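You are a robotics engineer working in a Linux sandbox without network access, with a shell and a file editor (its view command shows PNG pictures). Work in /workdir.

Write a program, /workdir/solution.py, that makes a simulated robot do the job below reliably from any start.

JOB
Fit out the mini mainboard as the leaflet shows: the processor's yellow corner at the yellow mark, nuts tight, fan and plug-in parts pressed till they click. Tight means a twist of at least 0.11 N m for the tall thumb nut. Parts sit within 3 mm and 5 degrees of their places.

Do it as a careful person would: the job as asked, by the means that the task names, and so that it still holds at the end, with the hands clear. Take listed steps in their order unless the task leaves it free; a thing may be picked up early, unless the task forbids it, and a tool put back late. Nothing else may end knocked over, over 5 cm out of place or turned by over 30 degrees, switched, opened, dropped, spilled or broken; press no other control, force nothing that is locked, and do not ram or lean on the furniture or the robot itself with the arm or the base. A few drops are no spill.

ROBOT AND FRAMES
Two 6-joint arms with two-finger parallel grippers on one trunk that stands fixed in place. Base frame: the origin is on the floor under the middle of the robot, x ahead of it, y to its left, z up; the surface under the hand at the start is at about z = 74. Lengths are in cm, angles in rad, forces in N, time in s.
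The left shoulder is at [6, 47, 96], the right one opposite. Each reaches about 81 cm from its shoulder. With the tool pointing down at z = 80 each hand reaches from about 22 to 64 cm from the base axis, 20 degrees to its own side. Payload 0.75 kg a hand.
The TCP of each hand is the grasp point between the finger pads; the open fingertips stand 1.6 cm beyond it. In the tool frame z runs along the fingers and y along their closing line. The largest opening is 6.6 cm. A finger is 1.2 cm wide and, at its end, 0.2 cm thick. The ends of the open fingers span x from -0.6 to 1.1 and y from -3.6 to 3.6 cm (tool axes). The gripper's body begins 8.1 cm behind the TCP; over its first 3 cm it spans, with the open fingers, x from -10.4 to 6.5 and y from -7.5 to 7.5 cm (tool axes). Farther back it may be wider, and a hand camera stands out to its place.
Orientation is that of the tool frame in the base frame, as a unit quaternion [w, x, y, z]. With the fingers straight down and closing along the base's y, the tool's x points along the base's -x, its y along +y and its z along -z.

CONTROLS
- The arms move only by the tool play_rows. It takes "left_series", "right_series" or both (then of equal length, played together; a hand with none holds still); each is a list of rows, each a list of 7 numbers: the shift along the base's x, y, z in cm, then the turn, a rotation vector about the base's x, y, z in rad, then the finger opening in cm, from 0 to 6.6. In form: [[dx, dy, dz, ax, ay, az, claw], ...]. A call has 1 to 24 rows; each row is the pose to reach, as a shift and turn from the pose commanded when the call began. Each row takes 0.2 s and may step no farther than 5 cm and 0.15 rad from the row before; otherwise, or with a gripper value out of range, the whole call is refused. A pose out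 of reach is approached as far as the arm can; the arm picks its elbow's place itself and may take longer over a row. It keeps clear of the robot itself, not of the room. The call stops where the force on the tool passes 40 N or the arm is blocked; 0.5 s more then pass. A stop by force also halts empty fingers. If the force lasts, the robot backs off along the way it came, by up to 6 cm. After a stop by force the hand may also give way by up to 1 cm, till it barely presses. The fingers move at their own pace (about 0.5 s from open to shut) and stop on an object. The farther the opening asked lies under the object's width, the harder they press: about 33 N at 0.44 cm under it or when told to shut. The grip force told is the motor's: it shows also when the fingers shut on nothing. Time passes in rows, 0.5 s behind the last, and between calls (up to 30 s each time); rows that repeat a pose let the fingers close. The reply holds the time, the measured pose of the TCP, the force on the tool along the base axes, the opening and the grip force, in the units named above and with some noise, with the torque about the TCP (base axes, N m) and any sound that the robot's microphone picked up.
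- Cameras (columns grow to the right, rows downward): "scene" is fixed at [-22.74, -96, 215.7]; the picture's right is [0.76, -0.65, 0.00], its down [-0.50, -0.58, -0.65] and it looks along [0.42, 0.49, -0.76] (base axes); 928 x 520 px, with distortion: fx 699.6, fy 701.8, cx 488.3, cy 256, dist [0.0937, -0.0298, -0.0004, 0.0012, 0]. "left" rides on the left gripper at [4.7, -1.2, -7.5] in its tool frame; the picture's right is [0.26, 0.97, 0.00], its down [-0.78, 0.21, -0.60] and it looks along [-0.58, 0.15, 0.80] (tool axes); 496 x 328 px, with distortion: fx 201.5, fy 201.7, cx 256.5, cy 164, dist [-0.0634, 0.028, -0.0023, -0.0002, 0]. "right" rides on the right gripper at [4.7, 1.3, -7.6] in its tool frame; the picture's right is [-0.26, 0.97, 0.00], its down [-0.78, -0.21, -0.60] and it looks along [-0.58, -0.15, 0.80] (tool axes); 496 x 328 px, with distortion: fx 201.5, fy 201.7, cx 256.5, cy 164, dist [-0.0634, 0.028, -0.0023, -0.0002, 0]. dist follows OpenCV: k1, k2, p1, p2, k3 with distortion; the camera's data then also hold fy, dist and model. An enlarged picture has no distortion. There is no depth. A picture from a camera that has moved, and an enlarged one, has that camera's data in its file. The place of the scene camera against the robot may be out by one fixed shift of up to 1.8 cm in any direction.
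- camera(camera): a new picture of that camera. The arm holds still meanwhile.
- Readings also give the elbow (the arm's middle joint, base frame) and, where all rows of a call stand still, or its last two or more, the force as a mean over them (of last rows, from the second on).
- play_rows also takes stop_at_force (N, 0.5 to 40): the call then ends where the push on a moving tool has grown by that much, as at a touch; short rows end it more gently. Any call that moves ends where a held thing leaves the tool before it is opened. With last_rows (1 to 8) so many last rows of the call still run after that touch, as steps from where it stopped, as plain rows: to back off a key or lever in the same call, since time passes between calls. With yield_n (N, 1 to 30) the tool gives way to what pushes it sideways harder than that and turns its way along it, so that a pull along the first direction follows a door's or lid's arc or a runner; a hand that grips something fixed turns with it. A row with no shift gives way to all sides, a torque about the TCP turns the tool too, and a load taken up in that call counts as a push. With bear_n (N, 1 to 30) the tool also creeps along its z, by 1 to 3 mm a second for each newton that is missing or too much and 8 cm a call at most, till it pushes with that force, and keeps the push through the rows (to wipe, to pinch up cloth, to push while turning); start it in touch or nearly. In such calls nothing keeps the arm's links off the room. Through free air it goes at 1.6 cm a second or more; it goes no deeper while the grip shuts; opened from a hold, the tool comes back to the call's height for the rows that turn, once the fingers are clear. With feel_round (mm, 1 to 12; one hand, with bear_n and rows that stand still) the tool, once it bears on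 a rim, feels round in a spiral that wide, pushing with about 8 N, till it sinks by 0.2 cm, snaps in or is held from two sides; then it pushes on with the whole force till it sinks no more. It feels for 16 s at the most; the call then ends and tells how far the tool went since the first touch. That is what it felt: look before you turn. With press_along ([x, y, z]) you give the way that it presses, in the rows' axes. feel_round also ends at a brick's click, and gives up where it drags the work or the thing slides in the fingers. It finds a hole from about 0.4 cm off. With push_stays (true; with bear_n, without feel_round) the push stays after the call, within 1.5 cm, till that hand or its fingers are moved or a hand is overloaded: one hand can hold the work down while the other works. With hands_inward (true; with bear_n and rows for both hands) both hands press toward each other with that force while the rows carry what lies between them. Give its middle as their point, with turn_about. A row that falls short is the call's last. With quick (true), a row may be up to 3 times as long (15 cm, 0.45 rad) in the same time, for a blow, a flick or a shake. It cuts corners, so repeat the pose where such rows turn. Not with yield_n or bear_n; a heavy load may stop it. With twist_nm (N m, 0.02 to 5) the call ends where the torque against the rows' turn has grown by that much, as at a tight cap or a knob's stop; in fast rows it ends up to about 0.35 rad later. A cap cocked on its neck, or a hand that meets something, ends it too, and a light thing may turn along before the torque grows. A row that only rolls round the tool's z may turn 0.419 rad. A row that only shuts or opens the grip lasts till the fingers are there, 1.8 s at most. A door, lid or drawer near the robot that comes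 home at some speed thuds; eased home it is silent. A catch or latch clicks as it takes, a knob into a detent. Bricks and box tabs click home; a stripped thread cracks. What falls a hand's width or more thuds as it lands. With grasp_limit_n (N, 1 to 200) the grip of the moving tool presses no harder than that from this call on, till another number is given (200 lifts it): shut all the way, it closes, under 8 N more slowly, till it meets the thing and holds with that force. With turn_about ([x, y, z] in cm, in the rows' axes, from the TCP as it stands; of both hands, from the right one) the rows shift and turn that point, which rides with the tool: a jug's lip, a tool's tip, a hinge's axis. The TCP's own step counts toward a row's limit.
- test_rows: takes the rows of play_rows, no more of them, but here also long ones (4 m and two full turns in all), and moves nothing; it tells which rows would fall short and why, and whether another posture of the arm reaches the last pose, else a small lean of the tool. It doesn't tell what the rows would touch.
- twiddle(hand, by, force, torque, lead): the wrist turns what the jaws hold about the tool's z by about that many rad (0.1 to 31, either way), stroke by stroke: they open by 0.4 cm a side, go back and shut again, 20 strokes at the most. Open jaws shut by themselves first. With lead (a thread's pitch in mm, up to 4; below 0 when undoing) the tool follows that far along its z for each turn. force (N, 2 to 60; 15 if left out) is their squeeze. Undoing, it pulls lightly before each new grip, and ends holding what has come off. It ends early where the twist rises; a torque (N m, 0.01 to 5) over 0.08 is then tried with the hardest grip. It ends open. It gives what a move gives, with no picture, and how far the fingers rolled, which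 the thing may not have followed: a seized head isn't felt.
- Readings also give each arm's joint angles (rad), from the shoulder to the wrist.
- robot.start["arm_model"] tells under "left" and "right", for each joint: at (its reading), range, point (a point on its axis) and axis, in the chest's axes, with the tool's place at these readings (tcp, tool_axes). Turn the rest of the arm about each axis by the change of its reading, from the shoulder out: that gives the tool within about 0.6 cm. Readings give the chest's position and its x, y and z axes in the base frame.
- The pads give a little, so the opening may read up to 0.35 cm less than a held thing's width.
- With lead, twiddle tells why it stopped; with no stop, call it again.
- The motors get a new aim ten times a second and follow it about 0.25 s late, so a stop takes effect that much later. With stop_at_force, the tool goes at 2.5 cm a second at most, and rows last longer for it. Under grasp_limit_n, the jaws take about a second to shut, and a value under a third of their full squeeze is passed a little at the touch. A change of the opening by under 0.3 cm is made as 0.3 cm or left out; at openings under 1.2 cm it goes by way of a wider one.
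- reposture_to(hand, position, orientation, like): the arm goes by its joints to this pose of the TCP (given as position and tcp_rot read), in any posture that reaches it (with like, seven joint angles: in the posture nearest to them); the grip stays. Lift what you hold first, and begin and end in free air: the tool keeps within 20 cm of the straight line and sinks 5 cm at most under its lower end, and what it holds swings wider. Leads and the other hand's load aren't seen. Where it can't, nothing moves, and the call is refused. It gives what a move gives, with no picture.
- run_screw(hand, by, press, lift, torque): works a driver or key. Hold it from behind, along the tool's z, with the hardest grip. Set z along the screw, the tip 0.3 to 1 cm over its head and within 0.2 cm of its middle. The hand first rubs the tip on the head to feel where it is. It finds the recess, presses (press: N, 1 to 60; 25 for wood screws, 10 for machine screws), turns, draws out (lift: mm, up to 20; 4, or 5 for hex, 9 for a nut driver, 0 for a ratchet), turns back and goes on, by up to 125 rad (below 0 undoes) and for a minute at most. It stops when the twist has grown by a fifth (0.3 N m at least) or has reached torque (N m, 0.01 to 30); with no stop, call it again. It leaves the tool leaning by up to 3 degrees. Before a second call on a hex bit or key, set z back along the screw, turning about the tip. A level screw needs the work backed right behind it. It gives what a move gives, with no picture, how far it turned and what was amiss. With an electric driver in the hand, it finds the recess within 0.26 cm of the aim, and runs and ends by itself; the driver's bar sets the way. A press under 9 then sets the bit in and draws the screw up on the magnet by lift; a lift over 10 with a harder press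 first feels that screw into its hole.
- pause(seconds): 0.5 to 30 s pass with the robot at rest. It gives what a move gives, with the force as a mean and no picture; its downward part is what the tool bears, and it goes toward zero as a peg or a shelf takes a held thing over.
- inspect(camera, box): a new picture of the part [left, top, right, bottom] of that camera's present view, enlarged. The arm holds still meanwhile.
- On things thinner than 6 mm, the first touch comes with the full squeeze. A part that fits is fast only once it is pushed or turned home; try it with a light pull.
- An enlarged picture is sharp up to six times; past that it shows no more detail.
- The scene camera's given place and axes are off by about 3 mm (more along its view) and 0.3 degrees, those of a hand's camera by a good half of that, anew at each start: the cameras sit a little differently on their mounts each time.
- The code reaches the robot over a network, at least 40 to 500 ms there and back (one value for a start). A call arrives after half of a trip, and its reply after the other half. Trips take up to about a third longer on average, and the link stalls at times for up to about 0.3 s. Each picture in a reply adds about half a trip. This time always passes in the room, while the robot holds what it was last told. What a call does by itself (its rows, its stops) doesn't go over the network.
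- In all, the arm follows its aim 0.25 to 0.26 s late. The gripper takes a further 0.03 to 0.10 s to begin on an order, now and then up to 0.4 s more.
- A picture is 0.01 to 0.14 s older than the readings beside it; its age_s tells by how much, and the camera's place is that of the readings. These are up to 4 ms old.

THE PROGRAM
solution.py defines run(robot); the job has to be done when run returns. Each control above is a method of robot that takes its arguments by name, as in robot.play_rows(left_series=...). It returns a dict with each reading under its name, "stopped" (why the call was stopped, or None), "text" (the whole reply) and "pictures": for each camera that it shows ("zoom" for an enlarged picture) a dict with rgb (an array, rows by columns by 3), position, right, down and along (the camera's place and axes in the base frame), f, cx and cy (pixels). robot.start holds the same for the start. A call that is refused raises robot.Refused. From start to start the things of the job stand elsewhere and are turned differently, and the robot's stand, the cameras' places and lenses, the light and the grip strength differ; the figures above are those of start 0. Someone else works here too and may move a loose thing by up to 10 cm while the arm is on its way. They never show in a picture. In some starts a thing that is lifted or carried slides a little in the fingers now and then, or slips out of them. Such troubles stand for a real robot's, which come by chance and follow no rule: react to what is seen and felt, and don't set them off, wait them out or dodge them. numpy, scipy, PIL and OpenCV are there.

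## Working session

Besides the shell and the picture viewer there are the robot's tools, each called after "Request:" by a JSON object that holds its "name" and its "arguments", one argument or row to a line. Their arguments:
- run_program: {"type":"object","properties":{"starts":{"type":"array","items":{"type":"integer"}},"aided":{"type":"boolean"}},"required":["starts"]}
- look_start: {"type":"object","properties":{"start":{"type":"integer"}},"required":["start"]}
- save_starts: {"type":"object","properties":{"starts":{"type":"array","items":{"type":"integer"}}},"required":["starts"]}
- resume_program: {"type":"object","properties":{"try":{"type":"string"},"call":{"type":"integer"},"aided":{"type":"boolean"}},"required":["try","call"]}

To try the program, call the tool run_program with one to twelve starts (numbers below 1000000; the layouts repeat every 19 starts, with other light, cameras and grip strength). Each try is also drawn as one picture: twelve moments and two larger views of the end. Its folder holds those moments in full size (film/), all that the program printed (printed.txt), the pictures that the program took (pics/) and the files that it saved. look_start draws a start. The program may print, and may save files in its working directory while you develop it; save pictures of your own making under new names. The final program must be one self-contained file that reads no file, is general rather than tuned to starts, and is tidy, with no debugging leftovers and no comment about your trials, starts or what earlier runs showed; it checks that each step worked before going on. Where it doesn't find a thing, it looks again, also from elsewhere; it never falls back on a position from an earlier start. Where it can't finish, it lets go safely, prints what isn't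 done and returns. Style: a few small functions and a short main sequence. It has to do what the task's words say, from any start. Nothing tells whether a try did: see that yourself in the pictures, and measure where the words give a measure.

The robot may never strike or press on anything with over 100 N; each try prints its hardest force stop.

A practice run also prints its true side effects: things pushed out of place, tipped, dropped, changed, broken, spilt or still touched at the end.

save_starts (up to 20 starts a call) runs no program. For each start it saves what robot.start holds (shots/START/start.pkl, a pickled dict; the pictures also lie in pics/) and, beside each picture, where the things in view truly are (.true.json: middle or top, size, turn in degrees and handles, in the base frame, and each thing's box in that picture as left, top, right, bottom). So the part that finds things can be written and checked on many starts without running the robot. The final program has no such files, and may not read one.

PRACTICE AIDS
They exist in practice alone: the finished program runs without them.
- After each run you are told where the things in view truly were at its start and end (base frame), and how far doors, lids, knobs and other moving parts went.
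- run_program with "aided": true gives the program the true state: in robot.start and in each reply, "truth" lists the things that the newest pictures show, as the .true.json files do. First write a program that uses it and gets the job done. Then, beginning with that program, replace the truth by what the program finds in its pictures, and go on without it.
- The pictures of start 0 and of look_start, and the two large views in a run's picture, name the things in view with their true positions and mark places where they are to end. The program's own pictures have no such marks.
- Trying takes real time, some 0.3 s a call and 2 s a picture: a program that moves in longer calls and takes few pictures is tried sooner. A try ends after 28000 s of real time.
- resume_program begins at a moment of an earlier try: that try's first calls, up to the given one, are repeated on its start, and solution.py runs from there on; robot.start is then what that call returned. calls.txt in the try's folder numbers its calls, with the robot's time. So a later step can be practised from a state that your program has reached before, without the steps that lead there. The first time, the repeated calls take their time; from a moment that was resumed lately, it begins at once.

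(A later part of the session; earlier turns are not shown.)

View /workdir/tmp/a.png

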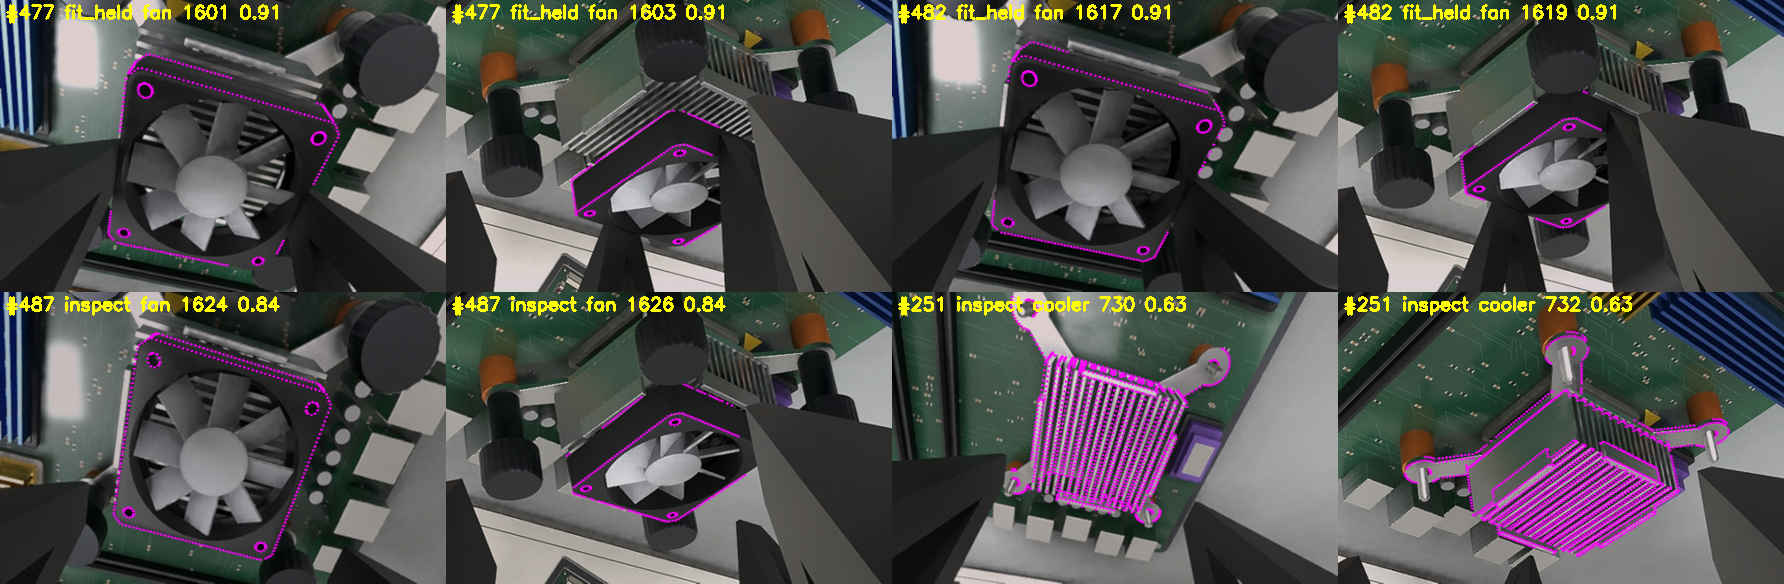

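```bash
cd /workdir; ls; wc src/*; cat build.py ed.py lg.sh; cat src/1_geometry* src/2_vision*
```

```text
__pycache__
build.py
core.py
dev.py
devkit.py
devrun.py
dv.py
e1.py
e10.py
e11.py
e12.py
e13.py
e14.py
e15.py
e16.py
e17.py
e18.py
e19.py
e2.py
e20.py
e21.py
e22.py
e23.py
e3.py
e4.py
e5.py
e6.py
e7.py
e8.py
e9.py
ecal.py
ed.py
ekit.py
kin.py
lg.sh
mb.py
mf.py
mk.py
mk2.py
mk3.py
ml.py
mp.py
pics
runs
rv.py
shots
solution.py
src
src_old
st.py
start0
sv.py
t1.py
t10.py
t11.py
t12.py
t13.py
t2.py
t3.py
t30.py
t31.py
t32.py
t33.py
t34.py
t35.py
t36.py
t37.py
t38.py
t39.py
t4.py
t40.py
t41.py
t5.py
t50.py
t51.py
t52.py
t53.py
t54.py
t55.py
t56.py
t57.py
t58.py
t6.py
t7.py
t8.py
t9.py
tmp
tools_m.py
vis.py
  130   604  4097 src/1_geometry.py
  186  1310  9800 src/2_vision.py
   90   985  5867 src/3_shapes.py
  160  1037  8096 src/4_hand.py
  188  1390 10811 src/5_find.py
  114   665  5162 src/6_calibrate.py
   87   516  3959 src/7_world.py
  173  1355 10174 src/8_plan.py
  159   991  7816 src/9_moves.py
  164  1062  8098 src/9b_seat.py
   85   398  3416 src/9c_main.py
 1536 10313 77296 total
import sys,glob
parts=[open(f).read() for f in sorted(glob.glob('/workdir/src/[0-9]*.py'))]
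core=''.join(p.rstrip('\n')+'\n\n\n' for p in parts).rstrip('\n')+'\n'
open('/workdir/core.py','w').write(core)
extra=''.join('\n\n'+open(f).read() for f in (['/workdir/devkit.py']+sys.argv[1:] if sys.argv[1:] else []))
open('/workdir/solution.py','w').write(core+extra)
def sub(f,a,b):
    import glob
    f=glob.glob('/workdir/src/'+f+'*')[0] if '.' not in f else f
    s=open(f).read(); assert s.count(a)==1,(f,a[:60],s.count(a)); open(f,'w').write(s.replace(a,b))
#!/bin/bash
# lg.sh TAG FROM TO : compact log
f=$(ls -d /workdir/runs/*$1 | tail -1)/log.txt
awk -v a=$2 -v b=$3 '{n=substr($1,2)+0; if(n>=a && n<=b) print}' $f | grep -v -E "${4:-register|identify|travel| = review| = hover|yellowness}" | sed -E 's/ [0-9]+s\]/]/; s/, / /g; s/-0\.0([] ])/0\1/g; s/ +/ /g' | cut -c1-170
"""Fits out the mini mainboard: finds the parts with the hand cameras, seats them in the leaflet's order and checks each."""
from collections import namedtuple

import cv2
import numpy as np
from scipy.optimize import least_squares
from scipy.spatial import ConvexHull
from scipy.spatial.transform import Rotation

X, Y, Z = np.eye(3)
CHANCE = np.random.default_rng(0)


class Setback(Exception):
    """A step went wrong, and may be tried again after a new look."""


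def unit(v):
    return v / (np.linalg.norm(v, axis=-1, keepdims=True) + 1e-12)


def pose(at=(0, 0, 0), turn=(0, 0, 0)):
    T = np.eye(4)
    T[:3, 3] = at
    T[:3, :3] = turn if np.ndim(turn) == 2 else Rotation.from_rotvec(turn).as_matrix()
    return T


def inv(T):
    return pose(-T[:3, 3] @ T[:3, :3], T[:3, :3].T)


def apply(T, points):
    return points @ T[:3, :3].T + T[:3, 3]


def offset(A, B):
    """Shift and turn that lead from pose A to pose B, in A's axes."""
    D = inv(A) @ B
    return np.r_[D[:3, 3], Rotation.from_matrix(D[:3, :3]).as_rotvec()]


def nudged(T, d):
    return T @ pose(d[:3], d[3:6])


def shifted(T, by):
    return pose(by) @ T


def angle(A, B):
    """The angle between orientations, one or many."""
    return np.arccos(np.clip(((A[..., :3, :3] * B[..., :3, :3]).sum((-1, -2)) - 1) / 2, -1, 1))


def levelled(T, height):
    return pose([*T[:2, 3], height], Z * np.arctan2(T[1, 0], T[0, 0]))


def spin(axis, by):
    K, by = np.cross(np.eye(3), axis), np.asarray(by)[..., None, None]
    return np.eye(3) + np.sin(by) * K + (1 - np.cos(by)) * (K @ K)


def turns(count, fold=1):
    return np.array([pose(turn=Z * 2 * np.pi / fold * k / count) for k in range(count)])


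def spread_about(T, pivot, shift, turn):
    """The doubt about pose T, if it may be shifted along and turned about the axes of `pivot`."""
    A = inv(T) @ pivot
    R = A[:3, :3]
    return np.block([[R * shift, np.cross(A[:3, 3], R.T).T * turn], [R * 0, R * turn]])


def corners(solids, T=np.eye(4)):
    return apply(T, np.vstack([solid.corners for solid in solids]))


def middle(solids, T=np.eye(4)):
    points = corners(solids)
    return apply(T, (points.min(0) + points.max(0)) / 2)


def around(point, reach):
    return point + reach * np.array([X, Y, -X, -Y])


def grid(*axes):
    return np.stack(np.meshgrid(*axes, indexing='ij'), -1)


class Solid:
    """A convex body. Its colour is relative to the bench; None marks one that only hides things."""

    def __init__(self, corners, colour=None, sides=None):
        self.corners = np.array(corners, float)
        self.colour, self.sides = colour, sides
        hull = ConvexHull(self.corners)
        self.planes = np.unique(hull.equations.round(6), axis=0)
        edges = [(*np.delete(tri, k), i, j) for i, tri in enumerate(hull.simplices)
                 for k, j in enumerate(hull.neighbors[i])
                 if j > i and hull.equations[i, :3] @ hull.equations[j, :3] < 0.9999]
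        a, b, i, j = np.array(edges).T
        self.ends = np.sort([a, b], axis=0).T
        self.faces = np.stack([hull.equations[i, :3], hull.equations[j, :3]], 1)
        self.middle = self.corners.mean(0)
        self.radius = np.linalg.norm(self.corners - self.middle, axis=1).max()


def prism(outline, z0, z1, *colours):
    return Solid([(x, y, z) for z in (z0, z1) for x, y in outline], *colours)


def box(x, y, half_x, half_y, z0, z1, *colours, cut=0):
    corner = [(half_x, half_y - cut), (half_x - cut, half_y)][:2 if cut else 1]
    return prism([(x + i * a, y + j * b) for a, b in corner for i in (-1, 1) for j in (-1, 1)], z0, z1, *colours)


def drum(x, y, radius, z0, z1, *colours, n=20):
    a = np.arange(n) * 2 * np.pi / n
    r = radius * 2 / (1 + np.cos(np.pi / n))
    return prism(np.c_[x + r * np.cos(a), y + r * np.sin(a)], z0, z1, *colours)


def rim(x, y, half_x, half_y, wall, z0, z1, *colours):
    return [box(x + s * (half_x + wall / 2), y, wall / 2, half_y + wall, z0, z1, *colours) for s in (-1, 1)] + \
           [box(x, y + s * (half_y + wall / 2), half_x + wall, wall / 2, z0, z1, *colours) for s in (-1, 1)]


class View:
    """An undistorted picture with the pose of its camera."""

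    def __init__(self, picture, T, white=(150, 150, 150)):
        self.rgb = picture['rgb'].astype(np.float32) / np.float32(white)
        self.f, self.centre = picture['f'], np.array([picture['cx'], picture['cy']]) - 0.5
        self.size = np.array(self.rgb.shape[1::-1])
        self.T, self.place, self.covers = T, tuple(np.rint(T[:3, 3])), []

    def project(self, points):
        p = apply(inv(self.T), points)
        return p[..., :2] / np.maximum(p[..., 2:], 0.01) * self.f + self.centre

    def rays(self, pixels):
        return unit(np.c_[(pixels - self.centre) / self.f, np.ones(len(pixels))]) @ self.T[:3, :3].T

    def inside(self, pixels, margin=0):
        return ((pixels >= margin) & (pixels <= self.size - 1 - margin)).all(-1)

    def shows(self, points):
        return self.inside(self.project(points), 2)

    def sharpness(self, points):
        """Pixels per cm at each point, and none where it is out of view or behind a finger."""
        pixels, distance = self.project(points), np.linalg.norm(points - self.T[:3, 3], axis=1)
        shown = self.inside(pixels, 8)
        return self.f / distance * (shown & (trace(self, pixels, self.covers)[0] > distance) if shown.any() else shown)

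    def colours(self, pixels):
        return cv2.remap(self.rgb, pixels.astype(np.float32), None, cv2.INTER_LINEAR, borderMode=cv2.BORDER_REPLICATE)


def trace(view, pixels, scene):
    """Distance, expected colour (nan if unknown) and surface normal along the pixels' rays."""
    rays = view.rays(pixels)
    far = np.full(len(rays), np.inf)
    colour, normal = np.full((len(rays), 3), np.nan), np.zeros((len(rays), 3))
    for solids, T in scene:
        eye, ways = apply(inv(T), view.T[:3, 3]), rays @ T[:3, :3]
        for solid in solids:
            to = solid.middle - eye
            near = np.flatnonzero((ways @ to) ** 2 > to @ to - solid.radius ** 2)
            if not len(near):
                continue
            slope = ways[near] @ solid.planes[:, :3].T
            t = -(solid.planes[:, :3] @ eye + solid.planes[:, 3]) / (slope + 1e-12)
            entry = np.where(slope < 0, t, -np.inf)
            face, first = entry.argmax(1), entry.max(1)
            hit = (first > 0) & (first < np.where(slope < 0, np.inf, t).min(1)) & (first < far[near])
            near, faces = near[hit], solid.planes[face[hit], :3] @ T[:3, :3].T
            far[near], normal[near] = first[hit], faces
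            colour[near] = shade(solid, faces)
    return far, colour, normal


def shade(solid, normals):
    if solid.colour is None:
        return np.nan
    top = np.clip(normals[:, 2:], 0, 1)
    side = 0.7 * np.array(solid.colour) if solid.sides is None else np.array(solid.sides)
    return np.where(top > 0.95, solid.colour, top * solid.colour + (1 - top) * side)


def outline(view, solids, T, scene):
    """Points on the visible edges of a thing, their normals in the picture and the colours on both sides."""
    eye = apply(inv(T), view.T[:3, 3])
    rows = []
    for k, solid in enumerate(solids):
        a, b = solid.corners[solid.ends.T]
        facing = np.einsum('eij,ej->ei', solid.faces, eye - a) > 0
        sharp = (solid.faces[:, 0] * solid.faces[:, 1]).sum(1) < 0.6
        shown = np.flatnonzero((facing[:, 0] != facing[:, 1]) | facing.all(1) & sharp)
        step = 4 * np.linalg.norm(eye - solid.middle) / view.f
        count = np.ceil(np.linalg.norm(b - a, axis=1)[shown] / step).astype(int)
        edge = np.repeat(shown, count)
        part = np.concatenate([(np.arange(n) + 0.5) / n for n in count] + [[]])[:, None]
        rows.append(np.c_[a[edge] + part * (b - a)[edge], unit(b - a)[edge], edge * 0 + k, solid.ends[edge], part])
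    rows = np.vstack(rows)
    rows = rows[view.inside(view.project(apply(T, rows[:, :3])), 4)]
    points = apply(T, rows[:, :3])
    pixels = view.project(points)
    along = unit(view.project(apply(T, rows[:, :3] + 0.01 * rows[:, 3:6])) - pixels)
    across = along[:, ::-1] * (1, -1)
    probes = pixels + np.array([-0.1, 0.1, -1.5, 1.5])[:, None, None] * across
    far, colour, normal = trace(view, probes.reshape(-1, 2), [(solids, T), *scene, *view.covers])
    far, colour, normal = far.reshape(4, -1), colour.reshape(4, -1, 3), normal.reshape(4, -1, 3)
    depth = np.linalg.norm(points - view.T[:3, 3], axis=1)
    seen = np.abs(far[:2] - depth).min(0) < 0.03
    seen &= far[:2].min(0) > depth - 0.03
    clean = (np.abs(colour[:2] - colour[2:]).max((0, 2)) < 0.08)
    keep = seen & clean & (np.linalg.norm(colour[3] - colour[2], axis=1) > 0.1)
    return rows[keep], pixels[keep], across[keep], colour[2][keep], colour[3][keep]


def edge_scores(view, pixels, across, before, after, reach):
    """How well the picture matches each expected colour step, at shifts of -reach..reach pixels."""
    shifts = np.arange(-reach - 3, reach + 3.1, 0.5)
    lines = pixels[:, None] + shifts[:, None] * across[:, None]
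    aside = across[:, None, ::-1] * (1, -1)
    line = sum(view.colours(lines + s * aside) for s in (-1.2, 0, 1.2)) / 3
    step = (after - before)[:, None]
    size = np.linalg.norm(step, axis=2)
    slope = ((line[:, 8:-4] - line[:, 4:-8]) * step).sum(2) / size
    miss = mismatch(line[:, 1:-11], before[:, None]) + mismatch(line[:, 11:-1], after[:, None])
    strength = np.maximum(slope, 0) / (0.3 * size + 0.05)
    return strength / (1 + strength) * 2 / (1 + miss) * view.inside(lines[:, 6:-6], 2), slope


def mismatch(seen, expected):
    """Squared colour distance that forgives brightness more than hue."""
    d = np.log((seen + 0.15) / (expected + 0.15))
    light = d.mean(-1)
    return (light / 0.55) ** 2 + (((d - light[..., None]) / 0.35) ** 2).sum(-1)


def motion(view, T, points, across):
    """Pixels across each edge per unit of the thing's own shift and turn."""
    here = view.project(apply(T, points))
    return np.stack([((view.project(apply(nudged(T, d), points)) - here) * across).sum(1)
                     for d in np.eye(6) * 1e-4], 1) * 1e4


def peaks(score, slope, reach):
    """Sub-pixel places of the edges along each line, with their scores."""
    left, mid, right = slope[:, :-2], slope[:, 1:-1], slope[:, 2:]
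    top = (mid > left) & (mid >= right)
    place = np.arange(-reach + 0.5, reach, 0.5) + 0.25 * (right - left) / np.where(top, 2 * mid - left - right, 1)
    return np.where(top, place, 0), np.where(top, score[:, 1:-1], 0)


def reliance(view, T, rows, across):
    """Weights of edge points. Those on one side of one solid share their error, so they share one vote."""
    group = rows[:, 6].astype(int) * 4 + np.rint(np.arctan2(*across.T) * 4 / np.pi).astype(int) % 4
    distance = np.linalg.norm(apply(T, rows[:, :3]) - view.T[:3, 3], axis=1)
    return 2 / (np.bincount(group)[group] + 12) / (.4 ** 2 + (.012 * view.f / distance) ** 2)


def fit(solids, start, spread, views, scene=(), rounds=4):
    """Fits a thing's pose to its edges. `spread` (6 x n) spans the doubt about `start`, in its own axes.

    Gives the pose and the share of its edges that were found."""
    spread = np.diag(spread) if np.ndim(spread) == 1 else spread
    n = spread.shape[1]
    state, share = np.zeros(n), 0
    for turn in range(rounds):
        T = nudged(start, spread @ state)
        edges = [(view, *outline(view, solids or view.shape, T, scene)) for view in views]
        edges = [e for e in edges if len(e[1])]
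        if sum(len(e[1]) for e in edges) < 12:
            return T, 0
        J = np.vstack([motion(view, T, rows[:, :3], across) for view, rows, _, across, *_ in edges]) @ spread
        trust = np.concatenate([reliance(view, T, rows, across) for view, rows, _, across, *_ in edges])
        width = 0.35 ** turn
        reach = int(np.clip(3 * width * np.percentile(np.linalg.norm(J, axis=1), 80), 4, 60))
        score, slope = map(np.vstack, zip(*[edge_scores(e[0], *e[2:], reach) for e in edges]))
        move = search(score, J, trust, state, width, reach) if turn < rounds - 1 else np.zeros(n)
        place, worth = peaks(score, slope, reach)
        for tolerance in (3, 2, 1.5, 1.5, 1.2, 1.2):
            miss = place - (J @ move)[:, None]
            weight = worth / (1 + (miss / tolerance) ** 2) ** 2
            best = np.arange(len(J)), weight.argmax(1)
            weight, miss = weight[best] * trust, miss[best]
            move += np.linalg.solve(J.T @ (J * weight[:, None]) + np.eye(n), J.T @ (weight * miss) - state - move)
        state = state + move
        share = np.average((np.abs(miss) < 1.5) & (worth[best] > 0.25), weights=trust)
    return nudged(start, spread @ state), share


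def search(score, J, trust, state, width, reach):
    """The move that lays most edge points on matching steps, by ever narrower random sampling."""
    chance = np.random.default_rng(0)
    some = chance.choice(len(J), 300, p=trust / trust.sum())
    score, J = score[some], J[some]
    score = cv2.dilate(score.astype(np.float32), np.ones((1, 3)))
    moves = chance.normal(size=(1500, len(state))) * width
    moves[0] = 0
    for blur in (reach / 6, reach / 12, reach / 24, 0.3):
        soft = cv2.GaussianBlur(score, (0, 1), 2 * max(blur, 0.3), borderType=cv2.BORDER_CONSTANT)
        columns = np.clip(np.rint((moves @ J.T + reach) * 2).astype(int), 0, score.shape[1] - 1)
        worth = soft[np.arange(len(J)), columns].mean(1)
        worth *= 1 - 0.008 * ((state + moves) ** 2).sum(1)
        elite = moves[np.argsort(-worth)[:30]]
        sharpness = J.T @ J / len(J) / max(blur, 0.5) ** 2 + np.eye(len(state)) * 4 / width ** 2
        jumps = chance.normal(size=(900, len(state))) @ np.linalg.cholesky(np.linalg.inv(sharpness)).T
        moves = np.vstack([elite, np.repeat(elite, 30, 0) + jumps])
    return elite[0]
```

```bash
cd /workdir; cat src/3_shapes* src/4_hand*
```

```text
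TABLE = 74.0
GREEN, WHITE, DARK, BLACK = (.41, .6, .47), (1.42, 1.39, 1.37), (.44, .45, .46), (.2, .2, .2)
YELLOW, METAL, DULL = (1.5, 1.35, .6), (1.15, 1.13, 1.1), (.62, .62, .62)
WOOD, DARK_WOOD = ((1.2, .93, .63), (.62, .47, .33)), ((.92, .72, .5), (.6, .43, .27))
CORNERS = [(-1, -1), (-1, 1), (1, 1), (1, -1)]
SOCKET = np.array([-2.2, 1.2])
STUDS = [SOCKET + 3.75 * np.array(corner) for corner in CORNERS]
SLOTS, PEGS = (5., 7.3), (-7.2, -2.4, 2.4, 7.2)


def mark(x, y, leg, z):
    return prism([(x, y), (x + leg, y), (x, y + leg)], z, z + .005, YELLOW)


def board_shape():
    z, mirror, plastic = 1.36, (.22, .37, .29), (.33, .33, .34)
    shape = [box(0, 0, 9.29, 9.29, 0, .57, DARK, (.28, .28, .28), cut=.3), box(0, 0, 8.48, 8.48, 1.15, z, GREEN, cut=.1),
             mark(-5.3, -1.15, .92, z), box(5.9, -7.75, 1.5, .45, z, 2.43, WHITE, DULL),
             box(*SOCKET, 1.92, 1.92, z, 1.5, WHITE), box(*SOCKET, 1.745, 1.745, z, 1.505, (1.05, .88, .42)),
             *rim(*SOCKET, 1.92, 1.92, .2, z, 1.69, WHITE, (.75, .75, .75)),
             box(2.6, -6.2, 1.54, 1.54, z, 1.745, WHITE, DULL), box(-7.2, 1.2, 1.04, 1.64, z, 1.74, plastic, BLACK),
             box(-3.6, -6.2, 4.23, 1.33, z, 1.75, plastic, BLACK)]
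    for x in SLOTS:
        shape += [box(x, .8, .34, 6.7, z, 2.01, (.3, .3, .3), (.13, .13, .13))]
        shape += [box(x, .8 + end, .335, .245, z, 2.24, WHITE, DULL) for end in (-6.945, 6.945)]
    for x, half, top in (-6.6, .79, 2.72), (-4.5, .74, 2.82), (-2.4, .79, 2.02), (-.21, .73, 2.82), (1.99, .58, 2.32):
        shape += [box(x, 7.65, half, .84, z, top, METAL, mirror)]
    shape += [drum(-4.39 + .8 * k, 5.79, .27, z, 2.16, METAL, mirror, n=10) for k in range(6)]
    shape += [drum(8 * i, 8 * j, .24, z, 1.54, METAL, n=10) for i, j in CORNERS]
    return shape + [drum(*stud, .2, z, 3.88, METAL, DULL, n=10) for stud in STUDS]


def cooler_shape():
    shape = [box(0, 0, 2.7, 2.58, .46, .8, DULL, DULL), box(0, 0, 1.5, 1.5, 0, .46)]
    shape += [box(x, 0, .07, 2.58, .8, 2.79, METAL, (.55, .55, .55)) for x in np.linspace(-2.63, 2.63, 14)]
    for i, j in CORNERS:
        x, y = (i + j) / 2, (i - j) / 2
        shape += [box(2.65 * x, 2.65 * y, .09 + 1.3 * abs(y), .09 + 1.3 * abs(x), 2.4, 3.02, METAL, DULL),
                  drum(3.75 * i, 3.75 * j, .69, .46, .62, METAL, DULL),
                  drum(3.75 * i, 3.75 * j, .25, .62, .625, (.4, .4, .4), n=12),
                  prism([(i * (a + s), j * (a - s)) for a in (2, 3.45) for s in (-.34, .34)], .46, .619, METAL, DULL)]
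    return shape


def finger_shape(width, grow=0, colour=(.18, .18, .18)):
    """Both fingers in the tool frame; `grow` thickens them."""
    rings = [[(i * (half + grow), y + width / 2, z + grow) for i in (-1, 1) for y in (inner - grow, outer + grow)]
             for z, half, inner, outer in FINGER_LEVELS]
    return [Solid(apply(FINGERS, np.vstack(part) * (1, side, 1)), shade, shade)
            for part, shade in ((rings[:2], colour), (rings[1:], None)) for side in (-1, 1)]


def hidden(solids, grow):
    """The same solids, a little larger, to stand for a thing whose pose isn't sure."""
    return [Solid(s.corners + grow * np.sign(s.corners - s.middle)) for s in solids]


FINGERS, TIP = pose((.27, 0, .2), Y * .063), 1.44
FINGER_LEVELS = np.array([(TIP, .5, 0, .18), (-3.7, 1.9, .48, 2.45), (-4.5, 2.7, .72, 2.64), (-5.25, 2.75, .72, 2.64),
                          (-7.4, 1.8, .95, 2.6)])  # height, half width, inner face, outer face
GRIPPER = [box(5.25, 0, 1.3, 3, -9.2, -6.8), box(0, 0, 2.6, 7.5, -10.5, -8.1), box(-4, 0, 6.5, 5, -14, -10.5),
           box(0, 0, 3.5, 4, -24, -10.5)]
BENCH = ([box(0, 0, 300, 300, -2, -.5, (1, 1, 1))], pose(Z * TABLE))
TABLE_DEPTH, TABLE_HALF = 49.2, 49.2
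BOARD = board_shape()
SHAPES = {
    'processor': [box(0, 0, 1.88, 1.88, 0, .135, (.38, .63, .46)),
                  box(0, 0, 1.58, 1.58, .135, .58, (1.3, 1.28, 1.25), (.45, .6, .5), cut=.11), mark(-1.425, -1.425, 1.275, .58)],
    'heat sink': [box(0, 0, 1.3, 1.3, 0, .5, (.7, .5, .15), (.5, .38, .14))]
    + [box(x, 0, .06, 1.3, .5, 1.69, (1.15, .9, .33), (.5, .35, .1)) for x in np.linspace(-1.24, 1.24, 9)],
    'drive': [box(0, 0, 3.99, 1.09, 0, .35, (.18, .28, .23)), box(0, 0, 3.76, 1.1, .35, .7, (.1, .2, .48), (.2, .3, .55))]
    + [box(0, y, 3.76, .06, .7, 1.2, (.38, .55, .96), (.15, .27, .55)) for y in np.linspace(-1.04, 1.04, 7)],
    'radio': [box(0, 0, .8, 1.4, 0, .6, (.66, .5, .9), (.38, .29, .52)),
              box(0, 0, .7, 1.1, .6, 1.25, (.66, .5, .9), (.38, .29, .52)), box(0, 0, .5, .81, 1.25, 1.255, (1.28,) * 3)],
    'spacer': [drum(0, 0, .615, 0, 1.2, (1.42, .87, .48), (.8, .45, .25)),
               drum(0, 0, .24, -.005, 1.205, (.48, .2, .08), (.48, .2, .08), n=12)],
    'cooler': cooler_shape(),
    'nut': [drum(0, 0, .54, 0, 2.1, (.27, .27, .29), BLACK), drum(0, 0, .985, 2.1, 3.3, (.33, .34, .38), BLACK)],
    'fan': [box(0, 0, 2.5, 2.5, 0, 1.2, (.38, .38, .39), (.25, .25, .26), cut=.25), drum(0, 0, 2.3, 1.2, 1.205),
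            drum(0, 0, .85, 1.2, 1.21, (1.25, 1.25, 1.25))]
    + [drum(2.065 * i, 2.065 * j, .155, 1.2, 1.205, (.09, .09, .09), n=10) for i, j in CORNERS],
    'memory': [Solid([(i * x, j * y, z) for x, y, z in ((.34, 6.35, .68), (.34, 6.35, 3.1), (.2, 6.15, 3.3)) for i, j in CORNERS],
                     (1., .3, .35), (.52, .14, .15)), box(0, 0, .07, 6.65, 0, .68, (1., .8, .4))],
    'board': BOARD,
    'leaflet': [Solid([(x, y, z) for y in (-20.9, 20.9) for x, z in ((0, 0), (15.2, 26.4), (18.6, 0))], WHITE, WHITE)],
    'memory rack': [box(0, 0, 3.24, 5.7, 0, .55, *DARK_WOOD)]
    + [box(2.1 * i, 4.45 * j, .6, .9, .55, 1.2, *DARK_WOOD) for i, j in CORNERS],
    'peg rack': [box(0, 0, 1.42, 8.83, 0, .74, *WOOD)] + [drum(0, y, .18, .74, 1.85, *WOOD, n=8) for y in PEGS],
    'stand': [box(0, 0, 2.5, 2.5, 0, .5, *WOOD), box(0, 0, 1.6, 1.6, .5, 1.39)],
}
SHOULDERS = {'left': np.array([6, 47, 96.]), 'right': np.array([6, -47, 96.])}
UPPER_ARM, FOREARM, WRIST = np.array([5.955, 0, 30]), 30, 19.98
STIFFNESS = np.array([200, 200, 235, 45, 105, 25])  # N m / rad
OPEN = 6.6


def forward(side, q):
    """Tool poses for one or many sets of six joint angles."""
    R = spin(Z, q[..., 0]) @ spin(Y, q[..., 1])
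    elbow = SHOULDERS[side] + R @ UPPER_ARM
    R = R @ spin(Y, q[..., 2] - np.pi / 2)
    T = np.zeros(q.shape[:-1] + (4, 4)) + np.eye(4)
    T[..., :3, :3] = R @ spin(X, q[..., 3]) @ spin(Y, q[..., 4]) @ spin(X, q[..., 5]) @ spin(Y, np.pi / 2)
    T[..., :3, 3] = elbow + FOREARM * R[..., 0] + WRIST * T[..., :3, 2]
    return T


def inverse(side, T):
    """Joint angles for one or many tool poses."""
    x, y, z = (T[..., :3, 3] - WRIST * T[..., :3, 2] - SHOULDERS[side]).T
    out, upper, crook = np.hypot(x, y), np.linalg.norm(UPPER_ARM), np.arctan2(UPPER_ARM[0], UPPER_ARM[2])
    bend = np.arccos(np.clip((out ** 2 + z ** 2 - upper ** 2 - FOREARM ** 2) / (2 * upper * FOREARM), -1, 1))
    swing = np.arctan2(y, x)
    lift = np.arctan2(out, z) - np.arctan2(FOREARM * np.sin(bend), upper + FOREARM * np.cos(bend)) - crook
    M = spin(Y, np.pi / 2 - lift - bend - crook) @ spin(Z, -swing) @ T[..., :3, :3] @ spin(Y, -np.pi / 2)
    return np.stack([swing, lift, bend + crook, np.arctan2(M[..., 1, 0], -M[..., 2, 0]),
                     np.arccos(np.clip(M[..., 0, 0], -1, 1)), np.arctan2(M[..., 0, 1], M[..., 0, 2])], -1)


def lag(q, way):
    """How far the soft joints rest behind their command, after moving in the given directions."""
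    load, lean = np.sin(q[1] + .196), np.cos(q[1] + q[2] + q[4] - np.pi / 2)
    return (way * np.array([5, 6.3 + 10.4 * load, 8, 3, 1.7, 5]) - (0, 7.1 + 19.6 * load, 10, 0, 6 * lean, 0)) / 1000


def upright(at, yaw=0., lean=0.):
    """A tool pose that points down and leans towards the direction `yaw`."""
    return pose(at, spin(Z, yaw) @ spin(Y, np.pi - lean))


def camera_pose(picture):
    axes = np.array([picture['right'], picture['down'], picture['along']]).T
    return pose(picture['position'], Rotation.from_matrix(axes).as_matrix())


class Hand:
    """One arm with its gripper and camera. Poses are true ones; `offsets` leads from the motors' readings to them."""

    def __init__(self, robot, side):
        self.robot, self.side, self.sign = robot, side, np.sign(SHOULDERS[side][1])
        self.offsets, self.trim, self.white = np.zeros(6), np.zeros(6), np.full(3, 150.)
        self.opening, self.held, self.heard = OPEN, None, False
        self.note(robot.start)
        self.lens = robot.start['pictures'][side]
        self.given_mount = self.mount = inv(self.read) @ camera_pose(self.lens)
        self.aim, self.wanted = self.read, self.q
        self.home = upright([27, 38 * self.sign, 102], 0, .2)

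    def note(self, reply):
        w, x, y, z = reply[self.side + '_tcp_rot']
        self.read = pose(reply[self.side + '_position'], Rotation.from_quat([x, y, z, w]).as_matrix())
        self.q, self.width, self.reply = inverse(self.side, self.read), reply[self.side + '_width'], reply
        self.heard |= any('heard' in line and ('snap' in line or 'click' in line) for line in reply['text'].split('\n'))

    def true(self, q):
        return forward(self.side, q + self.offsets)

    def joints(self, T):
        return inverse(self.side, T) - self.offsets

    def bearing(self, point):
        return np.arctan2(*(point - SHOULDERS[self.side])[1::-1])

    @property
    def pose(self):
        return self.true(self.q)

    def send(self, aims):
        """Commands the poses one after the other, with rows between them where they lie too far apart."""
        steps = []
        for old, new in zip([self.aim, *aims], aims):
            d = offset(old, new)
            n = int(max(np.linalg.norm(d[:3]) / 4.7, np.linalg.norm(d[3:]) / .145)) + 1
            steps += [nudged(old, d * k / n) for k in range(1, n + 1)]
        for first in range(0, len(steps), 24):
            rows = [[*(T[:3, 3] - self.aim[:3, 3]), *Rotation.from_matrix(T[:3, :3] @ self.aim[:3, :3].T).as_rotvec(),
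                     self.opening] for T in steps[first:first + 24]]
            self.note(self.robot.play_rows(**{self.side + '_series': np.round(rows, 5).tolist()}))
            self.aim = steps[first:first + 24][-1]
            if self.reply['stopped']:
                self.aim, self.wanted = self.read, self.q
                raise Setback(f"the {self.side} arm was stopped: {self.reply['stopped']}")

    def play(self, path):
        """Follows joint angles, one set a row, and makes up for the joints' lag."""
        behind, self.wanted = [self.q, self.q, *path], path[-1]
        self.send([forward(self.side, q + self.trim + lag(q, np.clip((q - old) / .003, -1, 1)))
                   for q, old in zip(path, behind)])

    def go(self, T, step=2.):
        """Moves the tool along a straight line."""
        start = self.true(self.wanted)
        d = offset(start, T)
        n = int(max(np.linalg.norm(d[:3]) / step, np.linalg.norm(d[3:]) / .09)) + 1
        self.play([self.joints(nudged(start, d * k / n)) for k in range(1, n + 1)])

    def settle(self, T, tolerance):
        """Comes down on a pose, again if need be, till the sticking joints rest there. Gives the remaining miss."""
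        for again in range(5):
            if again:
                self.trim = np.clip(self.trim + .5 * (self.wanted - self.q), -.025, .025)
                self.go(shifted(T, .8 * Z))
            self.go(T, .5)
            miss = self.pose[:3, 3] - T[:3, 3]
            if np.abs(miss).max() < tolerance:
                break
        return miss

    def push(self, force):
        """Commands the joints just so far past their rest that the tool presses with this force."""
        levers = (self.true(self.q + np.eye(6) * 1e-5) - self.pose)[:, :3, 3] * 1e3
        aim = forward(self.side, self.q + lag(self.q, 0) + levers @ force / STIFFNESS)
        self.send([nudged(self.aim, offset(self.aim, aim) / 2), aim, aim])
        self.wanted = self.q

    def swing(self, T):
        """Lets the robot move the arm by its joints; afterwards the commanded pose is known exactly."""
        q = self.joints(T)
        aim = forward(self.side, q + lag(q, np.sign(q - self.q)))
        x, y, z, w = Rotation.from_matrix(aim[:3, :3]).as_quat()
        like = np.insert(q * ((-1, 1, 1, -1, 1, -1) if self.side == 'left' else 1), 2, 0)
        self.note(self.robot.reposture_to(hand=self.side, position=aim[:3, 3].tolist(), orientation=[w, x, y, z],
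                                          like=like.tolist()))
        self.aim, self.wanted = aim, q

    def grip(self, opening):
        if opening != self.opening:
            self.opening = float(np.clip(opening, 0, OPEN))
            self.send([self.aim] * 3)

    def look(self, points):
        """A view from the hand's camera, enlarged to frame the given points."""
        size = np.array(self.lens['rgb'].shape[1::-1])
        p = apply(inv(self.pose @ self.mount), points)
        p = np.clip(p[:, :2] / np.maximum(p[:, 2:], .1), -1.3, 1.3)
        square = (p ** 2).sum(1, keepdims=True)
        p = p * (1 + self.lens['dist'][0] * square + self.lens['dist'][1] * square ** 2)
        p = p * self.lens['f'] + (self.lens['cx'], self.lens['cy'])
        span = np.clip((np.ptp(p, axis=0) / size).max() * 1.1, 1 / 6, 1)
        return self.snap(np.clip((p.min(0) + p.max(0)) / 2 / size - span / 2, 0, 1 - span), span)

    def snap(self, corner=(0, 0), span=1.):
        """A view of a part of the camera's field, given in fractions of it."""
        size = np.array(self.lens['rgb'].shape[1::-1])
        frame = [int(v) for v in (*size * corner, *size * np.add(corner, span))]
        picture = self.robot.inspect(camera=self.side, box=frame)['pictures']['zoom']
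        self.q = inverse(self.side, camera_pose(picture) @ inv(self.given_mount))
        view = View(picture, self.pose @ self.mount, self.white)
        view.covers = [(finger_shape(self.width, .08, None), self.pose)]
        return view
```

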